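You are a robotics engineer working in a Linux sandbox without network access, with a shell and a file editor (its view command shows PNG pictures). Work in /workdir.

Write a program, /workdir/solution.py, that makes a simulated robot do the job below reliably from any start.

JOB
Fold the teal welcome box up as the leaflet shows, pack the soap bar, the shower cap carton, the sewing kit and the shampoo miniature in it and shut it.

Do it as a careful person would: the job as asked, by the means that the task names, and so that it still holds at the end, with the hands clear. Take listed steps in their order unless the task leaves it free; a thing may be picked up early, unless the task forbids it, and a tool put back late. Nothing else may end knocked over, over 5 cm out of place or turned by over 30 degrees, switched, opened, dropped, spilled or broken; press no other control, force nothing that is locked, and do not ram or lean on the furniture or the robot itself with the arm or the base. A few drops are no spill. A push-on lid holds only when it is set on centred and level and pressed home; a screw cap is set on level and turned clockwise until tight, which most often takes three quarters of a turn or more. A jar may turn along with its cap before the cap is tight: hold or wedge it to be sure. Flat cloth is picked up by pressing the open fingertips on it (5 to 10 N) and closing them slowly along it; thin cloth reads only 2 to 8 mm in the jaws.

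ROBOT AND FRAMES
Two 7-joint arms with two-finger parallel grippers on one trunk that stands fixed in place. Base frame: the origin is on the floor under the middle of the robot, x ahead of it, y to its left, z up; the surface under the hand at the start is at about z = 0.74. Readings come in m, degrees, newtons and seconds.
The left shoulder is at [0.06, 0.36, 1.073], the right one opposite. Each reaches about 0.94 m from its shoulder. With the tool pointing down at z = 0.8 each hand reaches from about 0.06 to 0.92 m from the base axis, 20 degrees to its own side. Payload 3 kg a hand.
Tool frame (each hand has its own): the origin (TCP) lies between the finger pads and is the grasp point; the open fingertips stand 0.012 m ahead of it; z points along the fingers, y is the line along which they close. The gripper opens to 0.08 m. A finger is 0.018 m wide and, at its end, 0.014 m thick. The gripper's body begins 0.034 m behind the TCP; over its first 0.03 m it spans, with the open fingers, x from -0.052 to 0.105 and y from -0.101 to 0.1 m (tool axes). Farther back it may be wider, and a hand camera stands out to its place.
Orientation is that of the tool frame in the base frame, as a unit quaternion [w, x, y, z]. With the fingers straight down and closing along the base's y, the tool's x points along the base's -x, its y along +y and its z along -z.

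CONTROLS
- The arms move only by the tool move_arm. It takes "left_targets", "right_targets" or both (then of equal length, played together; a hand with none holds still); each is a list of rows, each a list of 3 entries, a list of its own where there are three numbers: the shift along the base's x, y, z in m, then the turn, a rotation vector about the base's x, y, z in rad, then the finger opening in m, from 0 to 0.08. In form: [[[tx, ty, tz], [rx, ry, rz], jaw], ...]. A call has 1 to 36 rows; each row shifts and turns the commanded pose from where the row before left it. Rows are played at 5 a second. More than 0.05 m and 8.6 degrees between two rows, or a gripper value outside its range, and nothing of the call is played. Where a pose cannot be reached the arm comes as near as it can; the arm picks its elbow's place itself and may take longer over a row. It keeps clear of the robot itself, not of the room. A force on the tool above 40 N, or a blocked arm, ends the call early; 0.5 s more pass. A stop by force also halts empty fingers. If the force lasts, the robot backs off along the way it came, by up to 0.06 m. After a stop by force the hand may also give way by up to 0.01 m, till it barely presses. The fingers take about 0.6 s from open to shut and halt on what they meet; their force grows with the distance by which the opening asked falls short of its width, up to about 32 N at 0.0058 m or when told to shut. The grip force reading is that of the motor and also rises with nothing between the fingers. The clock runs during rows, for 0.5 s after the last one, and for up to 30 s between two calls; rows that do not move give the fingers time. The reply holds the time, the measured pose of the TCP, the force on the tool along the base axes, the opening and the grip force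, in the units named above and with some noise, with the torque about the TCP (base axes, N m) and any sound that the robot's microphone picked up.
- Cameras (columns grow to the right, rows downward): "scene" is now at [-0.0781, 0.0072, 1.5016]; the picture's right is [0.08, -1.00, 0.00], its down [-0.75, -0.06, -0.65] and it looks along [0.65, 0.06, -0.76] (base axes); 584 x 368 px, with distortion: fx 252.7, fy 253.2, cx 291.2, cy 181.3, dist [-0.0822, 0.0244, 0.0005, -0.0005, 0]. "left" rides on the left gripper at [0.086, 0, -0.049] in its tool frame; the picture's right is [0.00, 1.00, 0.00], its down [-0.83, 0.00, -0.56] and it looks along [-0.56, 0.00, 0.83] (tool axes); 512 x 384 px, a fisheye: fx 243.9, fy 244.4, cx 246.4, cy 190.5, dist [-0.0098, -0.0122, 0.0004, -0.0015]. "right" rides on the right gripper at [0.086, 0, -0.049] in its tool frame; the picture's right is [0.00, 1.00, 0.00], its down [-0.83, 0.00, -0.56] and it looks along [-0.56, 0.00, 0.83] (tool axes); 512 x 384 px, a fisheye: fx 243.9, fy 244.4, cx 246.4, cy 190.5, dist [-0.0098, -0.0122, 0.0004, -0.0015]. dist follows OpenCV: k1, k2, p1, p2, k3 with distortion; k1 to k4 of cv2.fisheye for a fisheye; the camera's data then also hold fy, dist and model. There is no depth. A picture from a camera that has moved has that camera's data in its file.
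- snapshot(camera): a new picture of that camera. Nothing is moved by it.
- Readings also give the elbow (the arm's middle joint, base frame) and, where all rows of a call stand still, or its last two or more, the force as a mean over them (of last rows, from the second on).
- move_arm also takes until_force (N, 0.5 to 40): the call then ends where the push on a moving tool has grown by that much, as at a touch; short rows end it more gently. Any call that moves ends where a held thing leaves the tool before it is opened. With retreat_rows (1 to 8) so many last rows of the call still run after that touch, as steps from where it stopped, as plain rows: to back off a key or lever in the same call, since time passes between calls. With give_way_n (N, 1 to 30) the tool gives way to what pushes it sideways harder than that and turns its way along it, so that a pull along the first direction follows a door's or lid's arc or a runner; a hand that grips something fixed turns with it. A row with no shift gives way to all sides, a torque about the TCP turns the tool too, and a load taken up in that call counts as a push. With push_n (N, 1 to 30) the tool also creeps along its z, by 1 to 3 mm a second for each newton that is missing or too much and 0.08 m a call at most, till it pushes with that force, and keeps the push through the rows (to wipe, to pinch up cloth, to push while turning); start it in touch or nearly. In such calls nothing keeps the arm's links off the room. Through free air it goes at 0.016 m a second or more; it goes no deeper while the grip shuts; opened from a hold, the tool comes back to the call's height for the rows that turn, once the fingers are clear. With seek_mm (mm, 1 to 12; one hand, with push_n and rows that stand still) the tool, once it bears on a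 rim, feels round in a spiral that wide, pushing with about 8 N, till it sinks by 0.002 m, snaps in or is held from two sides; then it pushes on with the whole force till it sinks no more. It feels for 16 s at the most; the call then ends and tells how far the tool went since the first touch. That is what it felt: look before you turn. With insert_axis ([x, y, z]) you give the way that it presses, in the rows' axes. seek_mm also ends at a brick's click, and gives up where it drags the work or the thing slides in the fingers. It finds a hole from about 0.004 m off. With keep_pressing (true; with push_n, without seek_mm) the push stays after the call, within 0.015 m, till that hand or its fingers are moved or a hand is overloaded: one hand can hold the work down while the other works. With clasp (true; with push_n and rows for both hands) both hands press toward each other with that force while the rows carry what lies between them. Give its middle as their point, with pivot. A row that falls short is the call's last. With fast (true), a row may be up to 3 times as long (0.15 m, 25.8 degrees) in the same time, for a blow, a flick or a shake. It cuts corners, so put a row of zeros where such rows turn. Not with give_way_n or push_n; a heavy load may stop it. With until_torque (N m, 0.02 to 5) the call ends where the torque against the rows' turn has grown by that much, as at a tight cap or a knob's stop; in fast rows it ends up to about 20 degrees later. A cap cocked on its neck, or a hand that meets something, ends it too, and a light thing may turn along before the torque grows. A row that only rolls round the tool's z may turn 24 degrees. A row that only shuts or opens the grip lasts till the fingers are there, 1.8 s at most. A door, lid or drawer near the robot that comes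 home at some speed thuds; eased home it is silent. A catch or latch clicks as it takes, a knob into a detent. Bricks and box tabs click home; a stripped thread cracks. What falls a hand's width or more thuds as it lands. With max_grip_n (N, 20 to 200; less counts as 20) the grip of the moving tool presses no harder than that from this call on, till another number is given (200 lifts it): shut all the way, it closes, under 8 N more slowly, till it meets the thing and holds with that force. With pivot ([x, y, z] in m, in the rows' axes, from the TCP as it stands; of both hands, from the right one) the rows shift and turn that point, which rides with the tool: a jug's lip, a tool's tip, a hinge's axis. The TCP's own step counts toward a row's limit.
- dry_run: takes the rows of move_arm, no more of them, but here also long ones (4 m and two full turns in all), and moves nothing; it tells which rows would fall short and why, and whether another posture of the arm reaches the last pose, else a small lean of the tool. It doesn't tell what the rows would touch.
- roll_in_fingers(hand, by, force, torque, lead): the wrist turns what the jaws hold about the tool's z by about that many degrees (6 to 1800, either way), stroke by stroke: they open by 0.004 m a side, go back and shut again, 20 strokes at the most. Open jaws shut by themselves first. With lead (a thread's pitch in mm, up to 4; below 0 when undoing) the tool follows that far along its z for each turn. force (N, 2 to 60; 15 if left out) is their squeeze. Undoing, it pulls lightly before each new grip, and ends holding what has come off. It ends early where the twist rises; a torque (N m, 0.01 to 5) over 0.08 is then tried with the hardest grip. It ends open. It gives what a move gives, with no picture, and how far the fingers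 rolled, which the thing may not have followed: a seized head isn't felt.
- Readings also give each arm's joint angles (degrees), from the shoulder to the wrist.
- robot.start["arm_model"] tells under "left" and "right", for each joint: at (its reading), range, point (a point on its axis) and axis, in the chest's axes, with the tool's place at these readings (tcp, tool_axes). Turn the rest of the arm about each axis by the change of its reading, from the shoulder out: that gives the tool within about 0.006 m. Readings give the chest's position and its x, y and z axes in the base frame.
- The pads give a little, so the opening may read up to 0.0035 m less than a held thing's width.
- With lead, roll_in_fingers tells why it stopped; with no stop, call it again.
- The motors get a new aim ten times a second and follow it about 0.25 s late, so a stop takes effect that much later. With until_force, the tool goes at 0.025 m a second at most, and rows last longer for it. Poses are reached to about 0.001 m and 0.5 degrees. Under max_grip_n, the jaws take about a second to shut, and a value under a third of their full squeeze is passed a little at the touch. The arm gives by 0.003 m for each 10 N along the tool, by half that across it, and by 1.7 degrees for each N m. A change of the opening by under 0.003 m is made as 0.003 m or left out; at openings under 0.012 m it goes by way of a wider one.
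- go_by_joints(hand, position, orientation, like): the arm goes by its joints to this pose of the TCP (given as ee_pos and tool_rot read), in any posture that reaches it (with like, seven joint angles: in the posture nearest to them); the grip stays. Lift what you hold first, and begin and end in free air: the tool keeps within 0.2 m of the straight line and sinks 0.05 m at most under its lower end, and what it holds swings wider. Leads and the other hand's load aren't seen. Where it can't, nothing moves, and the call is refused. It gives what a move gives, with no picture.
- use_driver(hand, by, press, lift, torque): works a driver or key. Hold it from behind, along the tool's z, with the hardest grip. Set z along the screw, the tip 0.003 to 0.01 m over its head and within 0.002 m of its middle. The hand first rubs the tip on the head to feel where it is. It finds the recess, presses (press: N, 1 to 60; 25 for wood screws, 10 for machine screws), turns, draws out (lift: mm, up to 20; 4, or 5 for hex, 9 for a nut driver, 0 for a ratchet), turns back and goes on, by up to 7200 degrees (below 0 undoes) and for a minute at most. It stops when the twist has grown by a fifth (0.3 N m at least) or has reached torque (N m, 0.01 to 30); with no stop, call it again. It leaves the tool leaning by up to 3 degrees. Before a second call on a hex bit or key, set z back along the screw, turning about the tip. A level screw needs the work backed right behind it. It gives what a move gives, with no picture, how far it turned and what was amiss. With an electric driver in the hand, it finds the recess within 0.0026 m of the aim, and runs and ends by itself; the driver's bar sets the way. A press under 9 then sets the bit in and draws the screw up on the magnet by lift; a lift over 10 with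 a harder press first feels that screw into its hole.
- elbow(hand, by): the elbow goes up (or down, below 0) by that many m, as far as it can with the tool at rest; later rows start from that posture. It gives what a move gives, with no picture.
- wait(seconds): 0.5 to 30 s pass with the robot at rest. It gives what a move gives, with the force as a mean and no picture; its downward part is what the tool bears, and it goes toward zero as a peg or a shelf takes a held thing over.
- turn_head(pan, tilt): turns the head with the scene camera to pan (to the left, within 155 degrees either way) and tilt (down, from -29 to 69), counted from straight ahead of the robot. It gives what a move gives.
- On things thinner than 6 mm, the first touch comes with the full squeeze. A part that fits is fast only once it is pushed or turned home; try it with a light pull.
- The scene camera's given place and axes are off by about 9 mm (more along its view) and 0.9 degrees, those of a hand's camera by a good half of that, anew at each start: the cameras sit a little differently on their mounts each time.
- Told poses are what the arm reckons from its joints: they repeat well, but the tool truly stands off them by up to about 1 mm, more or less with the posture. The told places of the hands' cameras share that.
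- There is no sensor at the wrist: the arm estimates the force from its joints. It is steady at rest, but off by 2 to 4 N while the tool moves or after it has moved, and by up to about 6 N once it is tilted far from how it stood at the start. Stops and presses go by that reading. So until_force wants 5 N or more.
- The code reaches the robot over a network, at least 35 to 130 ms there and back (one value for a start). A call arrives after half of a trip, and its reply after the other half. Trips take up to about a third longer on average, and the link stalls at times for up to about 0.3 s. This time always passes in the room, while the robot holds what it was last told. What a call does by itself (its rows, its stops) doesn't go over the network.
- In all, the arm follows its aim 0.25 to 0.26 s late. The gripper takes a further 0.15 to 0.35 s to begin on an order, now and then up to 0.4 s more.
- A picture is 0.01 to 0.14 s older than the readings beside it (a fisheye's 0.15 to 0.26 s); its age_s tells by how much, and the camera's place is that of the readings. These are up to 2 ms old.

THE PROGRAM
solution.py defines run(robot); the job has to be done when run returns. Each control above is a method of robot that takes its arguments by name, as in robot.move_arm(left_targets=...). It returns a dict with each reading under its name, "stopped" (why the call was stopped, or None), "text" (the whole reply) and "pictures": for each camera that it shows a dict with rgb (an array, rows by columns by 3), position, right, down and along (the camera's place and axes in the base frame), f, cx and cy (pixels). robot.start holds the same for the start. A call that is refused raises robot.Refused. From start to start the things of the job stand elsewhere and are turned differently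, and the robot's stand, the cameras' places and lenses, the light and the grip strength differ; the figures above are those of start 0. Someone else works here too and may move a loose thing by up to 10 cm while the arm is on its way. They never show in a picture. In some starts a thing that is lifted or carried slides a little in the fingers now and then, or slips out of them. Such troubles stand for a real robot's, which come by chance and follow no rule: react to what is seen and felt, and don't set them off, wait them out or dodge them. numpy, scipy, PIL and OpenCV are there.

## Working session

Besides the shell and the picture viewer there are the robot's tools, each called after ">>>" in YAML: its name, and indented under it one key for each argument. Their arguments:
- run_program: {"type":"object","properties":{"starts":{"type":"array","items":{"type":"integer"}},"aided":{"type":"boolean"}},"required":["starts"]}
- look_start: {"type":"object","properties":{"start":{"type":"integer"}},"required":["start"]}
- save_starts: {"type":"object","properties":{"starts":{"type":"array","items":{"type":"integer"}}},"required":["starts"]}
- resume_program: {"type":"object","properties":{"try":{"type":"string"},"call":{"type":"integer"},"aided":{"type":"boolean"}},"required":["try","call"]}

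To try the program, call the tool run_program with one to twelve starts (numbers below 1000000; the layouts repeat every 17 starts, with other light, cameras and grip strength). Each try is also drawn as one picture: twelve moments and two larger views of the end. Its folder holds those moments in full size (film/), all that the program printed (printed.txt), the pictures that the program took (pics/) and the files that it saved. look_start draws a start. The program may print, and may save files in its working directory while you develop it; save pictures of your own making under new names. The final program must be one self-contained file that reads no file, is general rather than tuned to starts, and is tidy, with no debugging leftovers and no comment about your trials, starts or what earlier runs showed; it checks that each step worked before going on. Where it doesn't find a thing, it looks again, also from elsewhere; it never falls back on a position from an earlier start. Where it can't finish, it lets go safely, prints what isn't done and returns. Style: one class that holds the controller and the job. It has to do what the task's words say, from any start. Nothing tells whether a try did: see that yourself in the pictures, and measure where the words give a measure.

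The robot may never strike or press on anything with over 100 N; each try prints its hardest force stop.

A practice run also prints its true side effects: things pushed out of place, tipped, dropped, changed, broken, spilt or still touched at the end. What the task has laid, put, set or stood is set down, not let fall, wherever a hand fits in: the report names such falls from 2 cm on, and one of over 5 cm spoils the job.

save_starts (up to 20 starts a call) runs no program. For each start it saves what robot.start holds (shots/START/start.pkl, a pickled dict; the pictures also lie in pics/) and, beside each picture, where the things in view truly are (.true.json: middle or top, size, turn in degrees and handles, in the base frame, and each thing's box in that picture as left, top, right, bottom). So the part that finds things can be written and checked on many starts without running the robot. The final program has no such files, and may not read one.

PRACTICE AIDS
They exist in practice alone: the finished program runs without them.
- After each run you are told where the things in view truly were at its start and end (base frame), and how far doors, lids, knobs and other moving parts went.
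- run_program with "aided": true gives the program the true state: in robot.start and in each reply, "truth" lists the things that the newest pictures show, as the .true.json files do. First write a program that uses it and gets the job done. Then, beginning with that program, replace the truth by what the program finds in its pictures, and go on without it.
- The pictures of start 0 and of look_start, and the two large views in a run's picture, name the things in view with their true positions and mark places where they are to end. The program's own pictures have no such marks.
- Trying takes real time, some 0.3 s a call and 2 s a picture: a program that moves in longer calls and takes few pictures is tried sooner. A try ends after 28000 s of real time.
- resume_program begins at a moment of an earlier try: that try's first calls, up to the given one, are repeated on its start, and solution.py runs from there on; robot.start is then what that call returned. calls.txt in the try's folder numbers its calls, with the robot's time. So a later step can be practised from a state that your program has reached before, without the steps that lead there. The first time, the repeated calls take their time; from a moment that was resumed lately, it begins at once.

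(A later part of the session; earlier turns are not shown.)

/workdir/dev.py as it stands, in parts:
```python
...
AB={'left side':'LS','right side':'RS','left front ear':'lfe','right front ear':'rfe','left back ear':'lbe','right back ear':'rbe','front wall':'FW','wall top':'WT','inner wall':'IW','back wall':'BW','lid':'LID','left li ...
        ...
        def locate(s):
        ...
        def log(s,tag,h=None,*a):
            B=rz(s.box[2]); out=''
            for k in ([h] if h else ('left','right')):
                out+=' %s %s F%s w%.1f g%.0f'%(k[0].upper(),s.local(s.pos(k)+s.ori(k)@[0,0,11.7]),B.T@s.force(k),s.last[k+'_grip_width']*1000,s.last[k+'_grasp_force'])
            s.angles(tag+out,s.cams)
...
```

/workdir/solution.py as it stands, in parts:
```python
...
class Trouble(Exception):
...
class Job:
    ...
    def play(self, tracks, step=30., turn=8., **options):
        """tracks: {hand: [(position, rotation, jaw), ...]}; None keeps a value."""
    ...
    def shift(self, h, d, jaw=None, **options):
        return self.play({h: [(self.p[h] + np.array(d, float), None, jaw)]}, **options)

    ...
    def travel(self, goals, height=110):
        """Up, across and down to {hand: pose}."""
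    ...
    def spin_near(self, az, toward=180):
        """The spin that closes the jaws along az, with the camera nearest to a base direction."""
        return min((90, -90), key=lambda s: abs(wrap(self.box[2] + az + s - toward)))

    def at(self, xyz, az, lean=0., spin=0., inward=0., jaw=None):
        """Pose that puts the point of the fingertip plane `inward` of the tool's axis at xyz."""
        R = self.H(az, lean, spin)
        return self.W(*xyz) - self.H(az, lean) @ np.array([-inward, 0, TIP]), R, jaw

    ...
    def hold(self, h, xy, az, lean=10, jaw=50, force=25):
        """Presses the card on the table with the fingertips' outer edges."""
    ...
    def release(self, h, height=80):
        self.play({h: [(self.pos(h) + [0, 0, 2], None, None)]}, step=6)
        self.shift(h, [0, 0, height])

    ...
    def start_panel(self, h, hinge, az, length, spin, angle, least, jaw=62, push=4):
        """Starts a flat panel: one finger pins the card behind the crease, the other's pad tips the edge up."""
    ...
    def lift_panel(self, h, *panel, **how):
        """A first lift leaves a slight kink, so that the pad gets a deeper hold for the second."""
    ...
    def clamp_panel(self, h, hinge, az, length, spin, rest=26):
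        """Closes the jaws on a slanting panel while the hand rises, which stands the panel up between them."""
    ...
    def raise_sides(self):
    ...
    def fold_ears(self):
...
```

```bash
cd /workdir; ls; cat solution.py; echo ------; cat dev.py; echo ------; cat exp.py
```

```text
__pycache__
cal0.py
dev.py
exp.py
geo.py
lay.py
lib.py
log.txt
mk.py
pics
runs
shots
solution.py
start0
import numpy as np
from scipy.spatial.transform import Rotation

HANDS = ('left', 'right')
OTHER = {'left': 'right', 'right': 'left'}
TIP = 11.7
FINGER = 14.
FLIP = np.diag([1., -1, -1])


def rot(axis, deg):
    return Rotation.from_euler(axis, deg, degrees=True).as_matrix()


def sin(a):
    return np.sin(np.radians(a))


def cos(a):
    return np.cos(np.radians(a))


def wrap(a):
    return (a + 180) % 360 - 180


class Trouble(Exception):
    pass


class Job:
    """Lengths are in mm, angles in degrees."""

    def __init__(self, robot):
        self.robot = robot
        self.last = robot.start
        self.table = 740.4
        self.p, self.R = {}, {}
        self.jaw = {h: float(np.clip(self.last[h + '_grip_width'] * 1000, 0, 80)) for h in HANDS}
        self.sync()
        self.box = None

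    # ---- motion
    def pos(self, h):
        return np.array(self.last[h + '_ee_pos']) * 1000

    def ori(self, h):
        w, x, y, z = self.last[h + '_tool_rot']
        return Rotation.from_quat([x, y, z, w]).as_matrix()

    def force(self, h):
        return np.array(self.last[h + '_ft_force'])

    def sync(self):
        for h in HANDS:
            self.p[h], self.R[h] = self.pos(h), self.ori(h)

    def play(self, tracks, step=30., turn=8., **options):
        """tracks: {hand: [(position, rotation, jaw), ...]}; None keeps a value."""
        rows = {h: [] for h in tracks}
        now = {h: (self.p[h], self.R[h], self.jaw[h]) for h in tracks}
        for i in range(max(map(len, tracks.values()))):
            legs, n = {}, 1
            for h, track in tracks.items():
                goal = track[min(i, len(track) - 1)]
                goal = tuple(a if a is not None else b for a, b in zip(goal, now[h]))
                d = goal[0] - now[h][0]
                w = Rotation.from_matrix(goal[1] @ now[h][1].T).as_rotvec()
                legs[h], now[h] = (d, w, goal[2]), goal
                n = max(n, int(np.ceil(max(np.linalg.norm(d) / step, np.degrees(np.linalg.norm(w)) / turn) - 1e-6)))
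            for h, (d, w, jaw) in legs.items():
                rows[h] += [[(d / n / 1000).tolist(), (w / n).tolist(), float(jaw) / 1000]] * n
        for i in range(0, len(next(iter(rows.values()))), 36):
            self.last = self.robot.move_arm(**{h + '_targets': r[i:i + 36] for h, r in rows.items()}, **options)
            self.note()
            done = not self.last['stopped'] and 'out of reach' not in self.last['text']
            if not done:
                break
        for h in tracks:
            self.p[h], self.R[h], self.jaw[h] = now[h]
        if not done:
            self.sync()
        return done

    def note(self):
        pass

    def shift(self, h, d, jaw=None, **options):
        return self.play({h: [(self.p[h] + np.array(d, float), None, jaw)]}, **options)

    def wait(self, seconds):
        self.last = self.robot.wait(seconds=seconds)

    def swing(self, h, R):
        """Waypoint rotations from the present one to R that keep the wrist within its range."""
        arm = np.degrees(np.arctan2(self.p[h][1] - (360 if h == 'left' else -360), self.p[h][0] - 60))
        mid = arm + (135 if h == 'left' else -135)
        a0, a1 = (wrap(np.degrees(np.arctan2(M[1, 0], M[0, 0])) - mid) for M in (self.R[h], R))
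        return [rot('z', mid + a0 + (a1 - a0) * k / 3) @ FLIP for k in (1, 2)] if abs(a1 - a0) > 150 else []

    def travel(self, goals, height=110):
        """Up, across and down to {hand: pose}."""
        tracks = {}
        for h, (p, R, jaw) in goals.items():
            z = self.table + height
            a, b = np.r_[self.p[h][:2], max(z, self.p[h][2])], np.r_[p[:2], max(z, p[2])]
            via = self.swing(h, R) or [Rotation.from_rotvec(Rotation.from_matrix(R @ self.R[h].T).as_rotvec() * k / 3).as_matrix() @ self.R[h] for k in (1, 2)]
            tracks[h] = [(a, None, None)] + [(a + (b - a) * (k + 1) / 3, M, jaw) for k, M in enumerate(via)] + [(b, R, jaw), (p, R, jaw)]
        if not self.play(tracks):
            raise Trouble('a hand was stopped on its way')

    # ---- box frame
    def W(self, x, y, z):
        return np.r_[self.box[:2], self.table] + rot('z', self.box[2]) @ np.array([x, y, z], float)

    def local(self, p):
        return rot('z', self.box[2]).T @ (p - np.r_[self.box[:2], self.table])

    def H(self, az, lean=0., spin=0.):
        """Fingers down, the hand's top leaning toward az; spin 0 puts the camera on that side."""
        return rot('z', self.box[2] + az) @ rot('y', lean) @ rot('z', spin) @ FLIP

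    def spin_near(self, az, toward=180):
        """The spin that closes the jaws along az, with the camera nearest to a base direction."""
        return min((90, -90), key=lambda s: abs(wrap(self.box[2] + az + s - toward)))

    def at(self, xyz, az, lean=0., spin=0., inward=0., jaw=None):
        """Pose that puts the point of the fingertip plane `inward` of the tool's axis at xyz."""
        R = self.H(az, lean, spin)
        return self.W(*xyz) - self.H(az, lean) @ np.array([-inward, 0, TIP]), R, jaw

    def hand_at(self, az):
        return 'left' if sin(self.box[2] + az) > 0 else 'right'

    # ---- primitives
    def hold(self, h, xy, az, lean=10, jaw=50, force=25):
        """Presses the card on the table with the fingertips' outer edges."""
        self.travel({h: self.at((*xy, 12), az, lean, 0, -8.7, jaw)})
        self.play({h: [self.at((*xy, -1), az, lean, 0, -8.7)]}, step=2)
        for _ in range(6):
            miss = self.force(h) - [0, 0, force]
            if np.linalg.norm(miss) < 4:
                break
            self.shift(h, np.clip(miss * [0.25, 0.25, 0.33], -5, 5), step=2)

    def release(self, h, height=80):
        self.play({h: [(self.pos(h) + [0, 0, 2], None, None)]}, step=6)
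        self.shift(h, [0, 0, height])

    def width(self, h):
        return self.last[h + '_grip_width'] * 1000

    def squeeze(self, h):
        return self.last[h + '_grasp_force']

    def start_panel(self, h, hinge, az, length, spin, angle, least, jaw=62, push=4):
        """Starts a flat panel: one finger pins the card behind the crease, the other's pad tips the edge up."""
        out = np.array([cos(az), sin(az), 0])
        nudge = 3
        self.trace = []
        bias = np.array([0., 0, -7])

        def brush(r, z):
            return self.at(np.r_[hinge, z + FINGER * sin(4)] + out * r, az, 4, spin, -jaw / 2, jaw)

        def pose(lean, width, load=1.):
            p, R, _ = self.at(np.r_[hinge, 3 + level] - out * heel, az, lean, spin, width / 2 + FINGER)
            return p + load * bias, R, jaw

        def edge(a):
            r, z = reach - length * (1 - cos(a)) + sin(a), length * sin(a) - 1.2 - 0.5 * cos(a)
            return -np.degrees(np.arctan2(z, r)), np.hypot(r, z) - FINGER

        def move(track, gain=0.2):
            if not self.play({h: track}, step=2, turn=1.5):
                raise Trouble('the pinning finger was stopped')
            miss = self.force(h) - rot('z', self.box[2]) @ (push * out + [0, 0, 22])
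            bias[:] += np.clip(gain * miss * [0.6, 0.6, 1], -3, 3)

        def dwell(lean, width, load=1.):
            return [pose(lean + d, width, load) for d in (0.1, -0.1, 0.1, 0)]

        self.travel({h: brush(length + 7, 4)}, 50)
        self.play({h: [brush(length + 7, -2.5)]}, step=2)
        level = self.pos(h)[2] - brush(0, 0)[0][2]
        self.play({h: [brush(length + 7, level + 1), brush(length + 1, level + 0.7), brush(length - nudge, level + 0.7)]}, step=2)
        if push > 5:
            nudge = 0
        self.box[:2] = self.W(*(-nudge * out))[:2]
        heel = jaw + FINGER - length
        move([pose(2.5, jaw, 0), pose(1.8, jaw)], 0.35)
        for _ in range(5):
            move([pose(1.8, self.width(h) - 1)], 0.35)
            jaw -= 3.01
            move(dwell(1.8, self.width(h) - 1))
            if self.squeeze(h) > least + 1:
                break
        reach = self.width(h) + FINGER
        found = (self.local(self.pos(h)) - np.r_[hinge, 0]) @ out + self.width(h) / 2 + 1
        angles = angle * np.linspace(0, 1, round(angle / 4.4)) ** 0.8
        for a0, a in zip(angles, angles[1:]):
            track = []
            if self.squeeze(h) - 2.5 * (edge(a0)[1] - edge(a)[1]) < least:
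                jaw -= 3.01
                track = dwell(*edge(a0))[:3]
            move(track + [pose(*edge(a))])
            self.trace.append('%.0f' % self.squeeze(h))
            self.probe(h, a)
            if self.squeeze(h) < 1.5:
                raise Trouble('the edge slipped off the pad')
        self.log('lifted ' + ' '.join(self.trace), h)
        self.box[:2] = self.W(*((found - length) * out))[:2]
        self.wait(6)
        lean, jaw = edge(angle)[0], self.width(h)
        track = []
        for load in (0.8, 0.5):
            jaw = min(jaw + 3.01, 80)
            track += dwell(lean, jaw, load)
        self.play({h: track + [pose(lean, jaw, -0.5)]}, step=3)

    def lift_panel(self, h, *panel, **how):
        """A first lift leaves a slight kink, so that the pad gets a deeper hold for the second."""
        stages, slips = [(36, 5), (50, 7)], 0
        while stages:
            try:
                self.start_panel(h, *panel, *stages[0], **how)
                stages.pop(0)
            except Trouble as trouble:
                print(trouble, self.trace)
                slips += 1
                if slips > 4:
                    raise
                self.shift(h, [0, 0, 60])
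                self.locate()

    def clamp_panel(self, h, hinge, az, length, spin, rest=26):
        """Closes the jaws on a slanting panel while the hand rises, which stands the panel up between them."""
        out = np.array([cos(az), sin(az), 0])

        def pose(a, slack):
            z = 5 + length * (sin(a) - sin(rest))
            outer, inner = length * cos(a) + 1.5 * sin(a), (z - 1.5) * cos(a) / sin(a) - 1.5 / sin(a)
            return self.at(np.r_[hinge, z] + out * (outer + inner) / 2, az, 0, spin, 0, max(0, outer - inner + slack))
        p, R, jaw = pose(rest, 18)
        self.play({h: [(self.p[h] + [0, 0, 15], None, None), (p + [0, 0, 25], R, jaw), (p, R, jaw)]}, step=8)
        self.play({h: [pose(rest, s) for s in (14, 10, 6, 2, -2)] + [pose(a, -3) for a in np.linspace(rest, 90, 10)[1:]] + [pose(90, -3)] * 4}, max_grip_n=20)
        self.log('clamped', h)
        self.shift(h, [0, 0, max(0, 0.4 * self.force(h)[2])])

    def lean_panel(self, h, az, by=32):
        """Leans the clamped panel inward about its crease, brings it back to where it wants to stand and lets go."""
        p, R = self.p[h], self.R[h]
        pivot, axis = np.r_[p[:2], self.table + 1.5], rot('z', self.box[2] + az)[:, 1]

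        def pose(a, jaw=None):
            turn = Rotation.from_rotvec(-np.radians(a) * axis).as_matrix()
            return pivot + turn @ (p - pivot), turn @ R, jaw
        self.play({h: [pose(a) for a in np.linspace(0, by, 8)[1:]]})
        self.wait(6)
        self.play({h: [pose(a) for a in np.linspace(by, -18, 10)[1:]] + [pose(-18 + k, 30) for k in range(5)]})
        self.shift(h, [0, 0, 30], step=12)
        self.log('leant', h)

    def overbend(self, h, hinge, az, length, spin, angle):
        """With one finger on the card inside the crease, the other folds the panel far over until the crease has set."""
        out = np.array([cos(az), sin(az), 0])
        heel = 64

        def pose(a, z=-7., clear=0.):
            grip = (length - 11) * np.interp(a, [65, 100], [0.75, 1])
            r, rise = heel + grip * cos(a) + 1.5 * sin(a) + clear, grip * sin(a) - 1.5 * cos(a) - 1.5
            w = min(np.hypot(r, rise) - FINGER, 80)
            return self.at(np.r_[hinge, 3 + z] - out * heel, az, -np.degrees(np.arctan2(rise, r)), spin, w / 2 + FINGER, w)
        self.travel({h: pose(65, 8, 20)}, 70)
        self.play({h: [pose(65, -7, 20)]}, step=3)
        self.log('pinned', h)
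        self.play({h: [pose(65, clear=c) for c in (14, 10)] + [pose(a, clear=max(0, (100 - a) / 4)) for a in np.arange(70, 131, 6)]}, step=6)
        self.log('over', h)
        self.play({h: [pose(a) for a in np.linspace(130, angle, 6)[1:]]}, step=2)
        self.wait(10)
        self.log('pressed', h)
        self.play({h: [pose(a) for a in np.linspace(angle, 85, 10)[1:]] + [pose(85, -6, 6), pose(85, -5, 12), pose(85, -4, 12), pose(85, 0, 12), pose(85, 60, 12)]}, step=10)
        self.log('free', h)

    def carry(self, h, goal):
        start, turn = self.box, wrap(goal[2] - self.box[2])
        p, R = self.local(self.p[h]), self.R[h]
        track = []
        for t, z in [(t, 3) for t in np.linspace(0, 1, 10)] + [(1, 0)]:
            self.box = np.r_[start[:2] + t * (goal[:2] - start[:2]), start[2] + t * turn]
            track.append((self.W(*p) + [0, 0, z], rot('z', t * turn) @ R, None))
        self.play({h: track}, step=15, turn=5)
        self.log('carried', h)

    def log(self, *a):
        pass

    def probe(self, *a):
        pass

    # ---- steps
    def raise_sides(self):
        h = 'right'
        for s in (1, -1):
            az = 0 if s > 0 else 180
            self.locate()
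            spin, hinge = self.spin_near(az, -90), np.array([s * 96.5, 0])
            self.lift_panel(h, hinge, az, 41.2, spin)
            self.clamp_panel(h, hinge, az, 41.2, spin)
            if s > 0:
                self.carry(h, np.array([520., -190, 170]))
            self.lean_panel(h, az)
            self.overbend(h, hinge, az, 41.2, spin, 165)

    def fold_ear(self, h, s, t, angle):
        """Sweeps an ear round its crease with the shut fingers; s and t are the signs of its x and y."""
        def pose(a, z=17):
            return self.at((s * (98 - 43 * sin(a)), t * (56 + 43 * cos(a)), z), 90 * t, 4, 0, 0, 0)
        self.travel({h: pose(-50)})
        self.play({h: [pose(a) for a in np.linspace(-40, angle, 16)]}, step=8)
        self.wait(10)
        self.log('ear', h)
        self.play({h: [pose(a) for a in np.linspace(angle, 40, 6)[1:]] + [pose(40, 70)]}, step=12)

    def fold_ears(self):
        for t, angle in ((-1, 98), (1, 120)):
            h = self.hand_at(90 * t)
            self.locate()
            self.play({k: [(self.p[k] + [0, 0, 40], None, None)] for k in HANDS})
            self.travel({h: self.at((0, 100 * t, 100), 90 * t, 4), OTHER[h]: self.at((0, -t * 110, 100), -90 * t, 20)})
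            self.hold(OTHER[h], (0, -t * 88), -90 * t, lean=20, jaw=70 if t < 0 else 50, force=28)
            self.locate()
            for s in (1, -1):
                self.fold_ear(h, s, t, angle)
            self.log('held', OTHER[h])
            self.release(OTHER[h])


def run(robot):
    import sys
    sys.path.insert(0, '/workdir')
    import dev
    dev.main(Job, robot)
------
import numpy as np, lib
from lib import logto, rz
np.set_printoptions(precision=1, suppress=True, linewidth=160)
AB={'left side':'LS','right side':'RS','left front ear':'lfe','right front ear':'rfe','left back ear':'lbe','right back ear':'rbe','front wall':'FW','wall top':'WT','inner wall':'IW','back wall':'BW','lid':'LID','left lid wing':'lw','right lid wing':'rw','lid flap':'FLAP'}
PIV={'right side':(96.5,0),'left side':(-96.5,0),'back wall':(0,59.1),'front wall':(0,-59.2),'':(0,0)}
def make(Job):
    class Dev(Job):
        def note(s):
            r=s.last
            for l in r['text'].split('\n'):
                if not l.startswith(('time_s','left_','right_','chest','head','left joints','right joints','stops so')) and 'changed by as much' not in l: print('   !',s.n(),l[:170])
        def n(s): return '#%d'%(s.n0+s.cnt[0])
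        def truth(s,cams=('scene',)):
            T={}
            for cam in cams:
                T.update({t['name'].replace('teal welcome box','').strip():t for t in s.robot.snapshot(camera=cam)['truth']})
            s.T=T; return T
        def angles(s,tag='',cams=('scene',)):
            T=s.truth(cams); b=T.get('')
            print(s.n(),tag,'|','%d,%d,%d,%d,%d'%(*np.round(np.array(b['centre'])*1000),b['yaw'],b['tilt']) if b else None,' '.join('%s=%.0f'%(a,T[n]['now']) for n,a in AB.items() if n in T and abs(T[n]['now']-s.seen.get(a,0))>0.9),'?'+','.join(a for n,a in AB.items() if n not in T and a in s.watch))
            s.seen.update({a:T[n]['now'] for n,a in AB.items() if n in T and abs(T[n]['now']-s.seen.get(a,0))>0.9})
            return T
        def locate(s):
            T=s.angles('locate')
            if '' not in T: T=s.angles('locate',('left','right'))
            A=[];P=[]
            for n,q in PIV.items():
                if n in T: A.append(q); P.append(np.array(T[n].get('pivot',T[n]['centre'])[:2])*1000)
            A=np.array(A);P=np.array(P); yaw=T['']['yaw']
            if len(A)>2:
                a=A-A.mean(0); p=P-P.mean(0); yaw=np.degrees(np.arctan2((a[:,0]*p[:,1]-a[:,1]*p[:,0]).sum(),(a*p).sum()))
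            s.box=np.r_[(P-A@rz(yaw)[:2,:2].T).mean(0),yaw]
        def log(s,tag,h=None,*a):
            B=rz(s.box[2]); out=''
            for k in ([h] if h else ('left','right')):
                out+=' %s %s F%s w%.1f g%.0f'%(k[0].upper(),s.local(s.pos(k)+s.ori(k)@[0,0,11.7]),B.T@s.force(k),s.last[k+'_grip_width']*1000,s.last[k+'_grasp_force'])
            s.angles(tag+out,s.cams)
    return Dev
class Count:
    def __init__(s,r,c): s._r=r; s._c=c; s.start=r.start; s.Refused=r.Refused
    def __getattr__(s,k):
        f=getattr(s._r,k)
        def g(**kw): s._c[0]+=1; return f(**kw)
        return g
def main(Job,robot):
    logto(); c=[0]; j=make(Job)(Count(robot,c)); j.cnt=c; j.seen={}; j.watch=(); j.cams=('scene',); j.n0=0
    import traceback
    try: exec(open('/workdir/exp.py').read(),dict(j=j,np=np,**{k:v for k,v in Job.__init__.__globals__.items() if k not in('np',)}))
    except Exception as e: print(repr(e),[(f.name,f.lineno) for f in traceback.extract_tb(e.__traceback__)[1:]],getattr(j,'trace',''))
    print('end',j.n(),j.last['time_s'])
------
j.raise_sides()
j.fold_ears()
j.locate(); j.watch=('FW','WT','IW')
h='left'; az=-90; spin=j.spin_near(az)
j.travel({h:j.at((0,-160,100),az,2,spin,0,66),'right':j.at((0,150,100),90,30)})
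j.hold('right',(0,140),90,lean=30,jaw=70,force=26)
j.locate()
j.lift_panel(h,np.array([0,-100.2]),az,45.8,spin,jaw=60,push=8)
j.shift(h,[0,0,60]); j.log('kinked',h)
j.release('right',20)
j.hold('right',(0,88),90,lean=30,jaw=70,force=26)
j.locate()
```

```bash
cd /workdir; cat lib.py; cat lay.py; cat geo.py | head -80
```

```text
import numpy as np, cv2, os, pickle
from scipy.spatial.transform import Rotation as Rot
np.set_printoptions(precision=4, suppress=True, linewidth=160)
def q2R(q): return Rot.from_quat([q[1],q[2],q[3],q[0]]).as_matrix()
def R2q(R):
    q=Rot.from_matrix(R).as_quat(); return [q[3],q[0],q[1],q[2]]
def rx(a): return Rot.from_euler('x',a,degrees=True).as_matrix()
def ry(a): return Rot.from_euler('y',a,degrees=True).as_matrix()
def rz(a): return Rot.from_euler('z',a,degrees=True).as_matrix()
DOWN=np.diag([-1.,1,-1])
class C:
    def __init__(s,robot):
        s.r=robot; s.last=robot.start; s.sync()
        s.jaw={h:min(0.08,max(0,s.last[h+'_grip_width'])) for h in('left','right')}
    def sync(s):
        s.p={h:np.array(s.last[h+'_ee_pos']) for h in('left','right')}
        s.R={h:q2R(s.last[h+'_tool_rot']) for h in('left','right')}
    def go(s,h,p=None,R=None,jaw=None,step=0.03,ang=7,**kw):
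        p=s.p[h] if p is None else np.array(p,float); R=s.R[h] if R is None else R
        jaw=s.jaw[h] if jaw is None else jaw
        d=p-s.p[h]; w=Rot.from_matrix(R@s.R[h].T).as_rotvec()
        n=int(max(1,np.ceil(np.linalg.norm(d)/step),np.ceil(np.degrees(np.linalg.norm(w))/ang)))
        rows=[[list(d/n),list(w/n),jaw]]*n
        for i in range(0,n,36):
            s.last=s.r.move_arm(**{h+'_targets':rows[i:i+36]},**kw)
            if s.last['stopped']: break
        s.jaw[h]=jaw; s.p[h]=p; s.R[h]=R
        if s.last['stopped']: s.sync()
        return s.last
def project(pic,P):
    P=np.asarray(P,float)-np.asarray(pic['position'])
    x=P@np.asarray(pic['right']); y=P@np.asarray(pic['down']); z=P@np.asarray(pic['along'])
    k=pic['dist']
    if pic['model']=='fisheye':
        r=np.hypot(x,y)+1e-12; t=np.arctan2(r,z); t2=t*t
        td=t*(1+t2*(k[0]+t2*(k[1]+t2*(k[2]+t2*k[3])))); u=x/r*td; v=y/r*td
    else:
        a=x/z; b=y/z; r2=a*a+b*b; g=1+r2*(k[0]+r2*(k[1]+r2*k[4]))
        u=a*g+2*k[2]*a*b+k[3]*(r2+2*a*a); v=b*g+k[2]*(r2+2*b*b)+2*k[3]*a*b
    return np.stack([pic['f']*u+pic['cx'],pic['fy']*v+pic['cy']],-1)
def loadpic(path):
    import json
    d=json.load(open(path.replace('.png','.json'))); d['rgb']=cv2.imread(path)[:,:,::-1].copy(); return d
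def ortho(pic,c,yaw,xr,yr,res=0.0005,z=0.743):
    X,Y=np.meshgrid(np.arange(xr[0],xr[1],res),np.arange(yr[1],yr[0],-res))
    P=np.stack([X,Y,0*X],-1)@rz(yaw).T+np.array([c[0],c[1],z])
    uv=project(pic,P).astype(np.float32)
    return cv2.remap(pic['rgb'],uv[...,0],uv[...,1],cv2.INTER_CUBIC)
def show(r,h,tag=''):
    print(tag,f"t={r['time_s']:.1f}",h[0],'p',np.array(r[h+'_ee_pos']),'F',r[h+'_ft_force'],'w',r[h+'_grip_width'],r[h+'_grasp_force'],(r['stopped'] or '')[:75], [l for l in r['text'].split('\n') if 'sound' in l or 'hear' in l] or '')
def truth(robot,cam='scene',tag=''):
    r=robot.snapshot(camera=cam); T={t['name'].replace('teal welcome box','').strip():t for t in r['truth']}
    b=T.get('')
    print(tag,'TRUTH',(b['centre'],b['yaw'],b['tilt']) if b else None,{''.join(w[0] for w in n.split())+('' if n not in('lid',) else 'id'):t['now'] for n,t in T.items() if 'now' in t and abs(t['now'])>0.25})
    return T
FL=np.diag([1.,-1,-1])
def path(c,tr,step=0.03,ang=7,**kw):
    """tr: {hand:[(p,R,jaw),...]} equal lengths, absolute poses"""
    hs=list(tr); n=len(tr[hs[0]]); rows={h:[] for h in hs}
    cur={h:(c.p[h].copy(),c.R[h],c.jaw[h]) for h in hs}
    for i in range(n):
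        seg={}; m=1
        for h in hs:
            p,R,j=(list(tr[h][i])+[None,None])[:3]; p0,R0,j0=cur[h]
            p=p0 if p is None else np.array(p,float); R=R0 if R is None else R; j=j0 if j is None else j
            d=p-p0; w=Rot.from_matrix(R@R0.T).as_rotvec(); seg[h]=(d,w,j); cur[h]=(p,R,j)
            m=int(max(m,np.ceil(np.linalg.norm(d)/step-1e-6),np.ceil(np.degrees(np.linalg.norm(w))/ang-1e-6)))
        for h in hs: d,w,j=seg[h]; rows[h]+=[[list(d/m),list(w/m),j]]*m
    for i in range(0,len(rows[hs[0]]),36):
        c.last=c.r.move_arm(**{h+'_targets':rows[h][i:i+36] for h in hs},**kw)
        for l in c.last['text'].split('\n'):
            if 'reach' in l or 'short' in l or 'sound' in l or 'clear' in l: print('   !',l[:200])
        if c.last['stopped']: break
    for h in hs:
        c.p[h],c.R[h],c.jaw[h]=cur[h]
        if c.last['stopped']: c.p[h]=np.array(c.last[h+'_ee_pos']); c.R[h]=q2R(c.last[h+'_tool_rot']); print('   STOP',c.last['stopped'][:80])
    return c.last
class Box:
    def __init__(s,x,y,yaw): s.o=np.array([x,y,0.74]); s.B=rz(yaw)
    def W(s,x,y,z): return s.o+s.B@np.array([x,y,z])/1000
    def H(s,az,lean=0,roll=0): return s.B@rz(az)@ry(lean)@rx(roll)@FL
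    def at(s,xyz,R,pt=(0,0,11.7),jaw=None): return (s.W(*xyz)-R@np.array(pt)/1000,R,jaw)
import builtins
def logto(name='/workdir/log.txt'):
    f=open(name,'w'); p=builtins.print
    def pr(*a,**k): p(*a,**k,file=f); f.flush()
    builtins.print=pr
def boxof(T):
    t=T['']; return Box(t['centre'][0],t['centre'][1],t['yaw'])
import json,glob,numpy as np,cv2
from lib import rz
half=[(0,-146),(36,-146),(36,-149.2),(71,-149.2),(71,-146),(90,-146),(93,-107),(96.5,-100),(100.3,-100),(100.3,-109.5),(125.5,-109.5),(135.5,-89.5),(135.5,-56),(137.7,-56),(137.7,56),(135.5,56),(135.5,103.3),(100.3,103.3),(93,106.5),(100,108.5),(111.5,119),(124.7,141.5),(124.7,188),(93.5,201),(87,209),(75,240),(0,240)]
OUT=np.array(half+[(-x,y) for x,y in half[::-1]])
def things(i):
    T={}
    for f in sorted(glob.glob(f'shots/{i}/pics/*.true.json')):
        for t in json.load(open(f))['things']: T[t['name']]=t
    return T
if __name__=='__main__':
  tiles=[]
  for i in range(17):
    T=things(i); im=np.full((260,420,3),255,np.uint8)
    def poly(P,c): cv2.polylines(im,[np.int32(np.c_[(560-P[:,1])/3,(1000-P[:,0])/3])],True,c,1)
    b=T['teal welcome box']; poly(OUT@rz(b['yaw'])[:2,:2].T+np.array(b['centre'][:2])*1000,(128,128,0))
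    for n,t in T.items():
        if 'size' in t and 'centre' in t:
            s=np.array(t['size'][:2])*500; poly(np.array([(1,1),(1,-1),(-1,-1),(-1,1)])*s@rz(t['yaw'])[:2,:2].T+np.array(t['centre'][:2])*1000,(0,0,200))
    poly(OUT@rz(170)[:2,:2].T+np.array([520,-200]),(190,190,190))
    cv2.putText(im,str(i),(5,20),0,0.6,(0,0,0),1); cv2.rectangle(im,(0,0),(419,259),(0,0,0))
    print(i,[ (n,t['centre'][:2],t['yaw']) for n,t in T.items() if n in('amenity tray',) or 'leaf' in n], [n for n in T if 'teal' not in n and n not in('amenity tray','soap bar','sewing kit','shampoo miniature','shower cap carton') and 'leaf' not in n])
    tiles.append(im)
  tiles+=[tiles[0]*0+255]*3
  cv2.imwrite('/tmp/lay.png',np.vstack([np.hstack(tiles[r*4:r*4+4]) for r in range(5)]))
import pickle, numpy as np, cv2, json, collections
G=collections.defaultdict(list)
for s in range(17):
    T={}
    for c in ['scene','right','left']:
        for t in json.load(open(f'shots/{s}/pics/000_{c}.true.json'))['things']: T[t['name']]=t
    b=T['teal welcome box']; a=np.radians(b['yaw']); c=np.array(b['centre'])
    R=np.array([[np.cos(a),-np.sin(a),0],[np.sin(a),np.cos(a),0],[0,0,1]])
    for n,t in T.items():
        if 'pivot' in t:
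            h=t.get('handles',[[np.nan]*3])[0]
            G[n].append(np.r_[(np.array(t['centre'])-c)@R*1000,(np.array(t['pivot'])-c)@R*1000,np.array(t['axis'])@R,(np.array(h)-c)@R*1000,t['now'],t['shut_open']])
    G['in'].append((np.array(T['teal welcome box inside']['top'])-c)@R*1000)
    d=pickle.load(open(f'shots/{s}/start.pkl','rb'))
    print(s,d['left_ee_pos'],d['right_ee_pos'],d['head pan, tilt'],d['chest position'],T.get('box leaflet',{}).get('centre'))
np.set_printoptions(precision=1,suppress=True,linewidth=200)
for n,v in G.items(): print(n.replace('teal welcome box ','').ljust(16),len(v),np.mean(v,0))
```

View /workdir/start0/pics/000_scene.png

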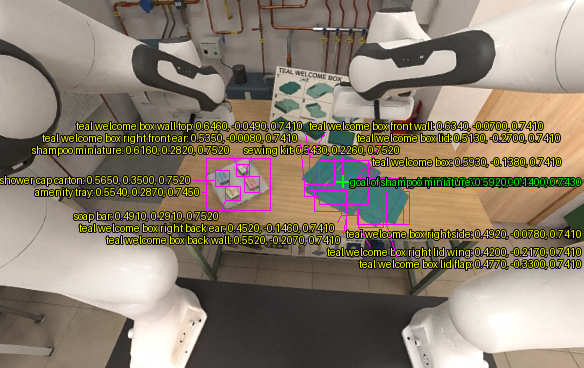

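```bash
cd /workdir; cat log.txt; ls runs | tail -5; ls runs/046_start9; ls pics | head; nproc; free -g
```

```text
#1 locate | 556,-142,741,-161,0  ?
#15 lifted 8 6 14 14 12 9 8 R [103.8  -0.7  13.3] F[ 4.9  0.8 23. ] w58.6 g8 | 558,-141,741,-161,0 RS=30 ?
the edge slipped off the pad ['9', '8', '6', '12', '9', '6', '9', '7', '9', '0']
#37 locate | 567,-139,742,-161,0 RS=28 ?
   ! #43 stopped in row 2 (right hand): the force on the tool passed its limit at 40 N (the readings are from after the stop); the commanded pose is now the measured one
the pinning finger was stopped []
#45 locate | 569,-138,742,-161,0  ?
   ! #53 stopped in row 3 (right hand): the force on the tool passed its limit at 40 N (the readings are from after the stop); the commanded pose is now the measured one
the pinning finger was stopped []
#55 locate | 572,-137,742,-162,0  ?
   ! #69 stopped in row 2 (right hand): the force on the tool passed its limit at 40 N (the readings are from after the stop); the commanded pose is now the measured one
the pinning finger was stopped []
#71 locate | 582,-134,742,-163,0  ?
   ! #83 stopped in row 2 (right hand): the force on the tool passed its limit at 40 N (the readings are from after the stop); the commanded pose is now the measured one
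the pinning finger was stopped []
Trouble('the pinning finger was stopped') [('<module>', 1), ('raise_sides', 308), ('lift_panel', 226), ('start_panel', 195), ('move', 176)] []
end #83 116.2
042_start9
043_start9
044_start9
045_start9
046_start9
calls.txt
film
film.png
pics
printed.txt
solution.py
2
               total        used        free      shared  buff/cache   available
Mem:               3           0           3           0           0           3
Swap:              0           0           0
```

```bash
cd /workdir; python - <<'E'
s=open('solution.py').read()
a=s.index("    def lift_panel("); b=s.index("    def clamp_panel(")
s=s[:a]+'''    def lift_panel(self, h, name, enough, *panel, **how):
        """A first lift leaves a slight kink, so that the pad gets a deeper hold for the next."""
        for _ in range(7):
            self.locate()
            if self.angle[name] >= enough:
                return
            try:
                self.start_panel(h, *panel, *((36, 5) if self.angle[name] < 7 else (40, 7)), **how)
            except Trouble as trouble:
                print(trouble, self.trace)
            self.shift(h, [0, 0, 60])
        raise Trouble('the %s could not be lifted' % name)

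'''+s[b:]
s=s.replace('''            self.lift_panel(h, hinge, az, 41.2, spin)
            self.clamp_panel(h, hinge, az, 41.2, spin)
''','''            name = 'right side' if s > 0 else 'left side'
            self.lift_panel(h, name, 22, hinge, az, 41.2, spin)
            self.clamp_panel(h, hinge, az, 41.2, spin, self.angle[name])
''')
s=s.replace("        self.box = None\n","        self.box = None\n        self.angle = {}\n")
s=s.replace("self.play({h: [(self.p[h] + [0, 0, 15], None, None), (p + [0, 0, 25], R, jaw), (p, R, jaw)]}, step=8)","self.play({h: [(p + [0, 0, 35], R, jaw), (p, R, jaw)]}, step=10)")
open('solution.py','w').write(s)
s=open('dev.py').read()
s=s.replace("            A=[];P=[]\n","            A=[];P=[]; s.angle.update({n:T[n]['now'] for n in AB if n in T})\n")
open('dev.py','w').write(s)
E
cat > exp.py <<'E'
j.raise_sides()
j.fold_ears()
j.locate(); j.watch=('FW','WT','IW')
h='left'; az=-90; spin=j.spin_near(az)
j.travel({h:j.at((0,-160,100),az,2,spin,0,66),'right':j.at((0,150,100),90,30)})
j.hold('right',(0,140),90,lean=30,jaw=70,force=26)
j.lift_panel(h,'inner wall',7,np.array([0,-100.2]),az,45.8,spin,jaw=60,push=8)
j.log('kinked',h)
j.release('right',20)
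j.hold('right',(0,88),90,lean=30,jaw=70,force=26)
j.locate()
E
```

```text
(no output)
```

>>> run_program:
  starts: [9]
  aided: true

```text
start 9: the program ran to its end; ended at 289 s after 152 calls; force stops 2, the hardest at 43 N; side effects: welcome box front is still touched; picture: runs/047_start9/film.png
truly, at the start (base frame, m): teal welcome box middle [0.556, -0.142, 0.741], turned -161.0 degrees; soap bar middle [0.689, 0.364, 0.752], turned -16.0 degrees; teal welcome box inside top [0.556, -0.143, 0.743], turned -161.0 degrees; shower cap carton middle [0.778, 0.333, 0.752], turned -25.0 degrees; sewing kit middle [0.662, 0.285, 0.752], turned -23.0 degrees; shampoo miniature middle [0.748, 0.254, 0.752], turned -14.0 degrees; teal welcome box back wall middle [0.582, -0.217, 0.741], turned to -0.0 degrees (shut 90.0, open 0.0); teal welcome box left side middle [0.666, -0.103, 0.741], turned to 0.0 degrees (shut 90.0, open 0.0); teal welcome box front wall middle [0.53, -0.066, 0.741], turned to -0.0 degrees (shut 90.0, open 0.0); teal welcome box left back ear middle [0.692, -0.178, 0.741], turned to 0.0 degrees (shut 90.0, open 0.0); teal welcome box lid middle [0.606, -0.287, 0.741], turned to -0.0 degrees (shut 90.0, open 0.0); teal welcome box right side middle [0.445, -0.18, 0.741], turned to 0.0 degrees (shut 90.0, open 0.0); teal welcome box right back ear middle [0.471, -0.255, 0.741], turned to 0.0 degrees (shut 90.0, open 0.0); teal welcome box wall top middle [0.522, -0.044, 0.741], turned to 0.0 degrees (shut 90.0, open 0.0); teal welcome box left lid wing middle [0.708, -0.255, 0.741], turned to 0.0 degrees (shut 90.0, open 0.0); teal welcome box left front ear middle [0.64, -0.026, 0.741], turned to -0.0 degrees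 (shut 90.0, open 0.0)
truly, at the end (base frame, m): teal welcome box middle [0.525, -0.215, 0.742], turned 159.0 degrees; soap bar middle [0.689, 0.364, 0.752], turned -16.0 degrees; teal welcome box inside top [0.525, -0.216, 0.743], turned 159.0 degrees; shower cap carton middle [0.778, 0.333, 0.752], turned -25.0 degrees; sewing kit middle [0.662, 0.285, 0.752], turned -23.0 degrees; shampoo miniature middle [0.748, 0.254, 0.752], turned -14.0 degrees; teal welcome box front wall middle [0.554, -0.14, 0.741], turned to -0.0 degrees (shut 90.0, open 0.0); teal welcome box wall top middle [0.563, -0.118, 0.742], turned to 0.8 degrees (shut 90.0, open 0.0); teal welcome box right back ear middle [0.394, -0.244, 0.761], turned to -36.2 degrees (shut 90.0, open 0.0); teal welcome box inner wall middle [0.571, -0.096, 0.742], turned to 1.2 degrees (shut 90.0, open 0.0); teal welcome box right lid wing middle [0.369, -0.323, 0.742], turned to 0.0 degrees (shut 90.0, open 0.0); teal welcome box right side middle [0.434, -0.18, 0.762], turned to 85.0 degrees (shut 90.0, open 0.0); teal welcome box right front ear middle [0.46, -0.103, 0.762], turned to -5.8 degrees (shut 90.0, open 0.0); teal welcome box left front ear middle [0.655, -0.182, 0.762], turned to -32.7 degrees (shut 90.0, open 0.0); teal welcome box left side middle [0.615, -0.249, 0.762], turned to 92.2 degrees (shut 90.0, open 0.0); teal welcome box back wall middle [0.497, -0.289, 0.742], turned to -0.0 degrees (shut 90.0, open 0.0)
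truly, parts that move: teal welcome box back wall turns from 90 (shut) to 0 (open) degrees: -0 at the start, -0.1 to 0.1 on the way, -0 at the end; teal welcome box left side turns from 90 (shut) to 0 (open) degrees: 0 at the start, 0 to 158.5 on the way, 92.2 at the end; teal welcome box front wall turns from 90 (shut) to 0 (open) degrees: -0 at the start, -0.1 to 0.2 on the way, -0 at the end; teal welcome box left back ear turns from 90 (shut) to 0 (open) degrees: 0 at the start, -70.3 to 0.3 on the way, -32.8 at the end; teal welcome box lid turns from 90 (shut) to 0 (open) degrees: -0 at the start, -0.1 to 0.4 on the way, 0 at the end; teal welcome box right side turns from 90 (shut) to 0 (open) degrees: 0 at the start, 0 to 161.3 on the way, 85 at the end; teal welcome box right back ear turns from 90 (shut) to 0 (open) degrees: 0 at the start, -78.3 to 0 on the way, -36.2 at the end; teal welcome box wall top turns from 90 (shut) to 0 (open) degrees: 0 at the start, 0 to 0.8 on the way, 0.8 at the end
```

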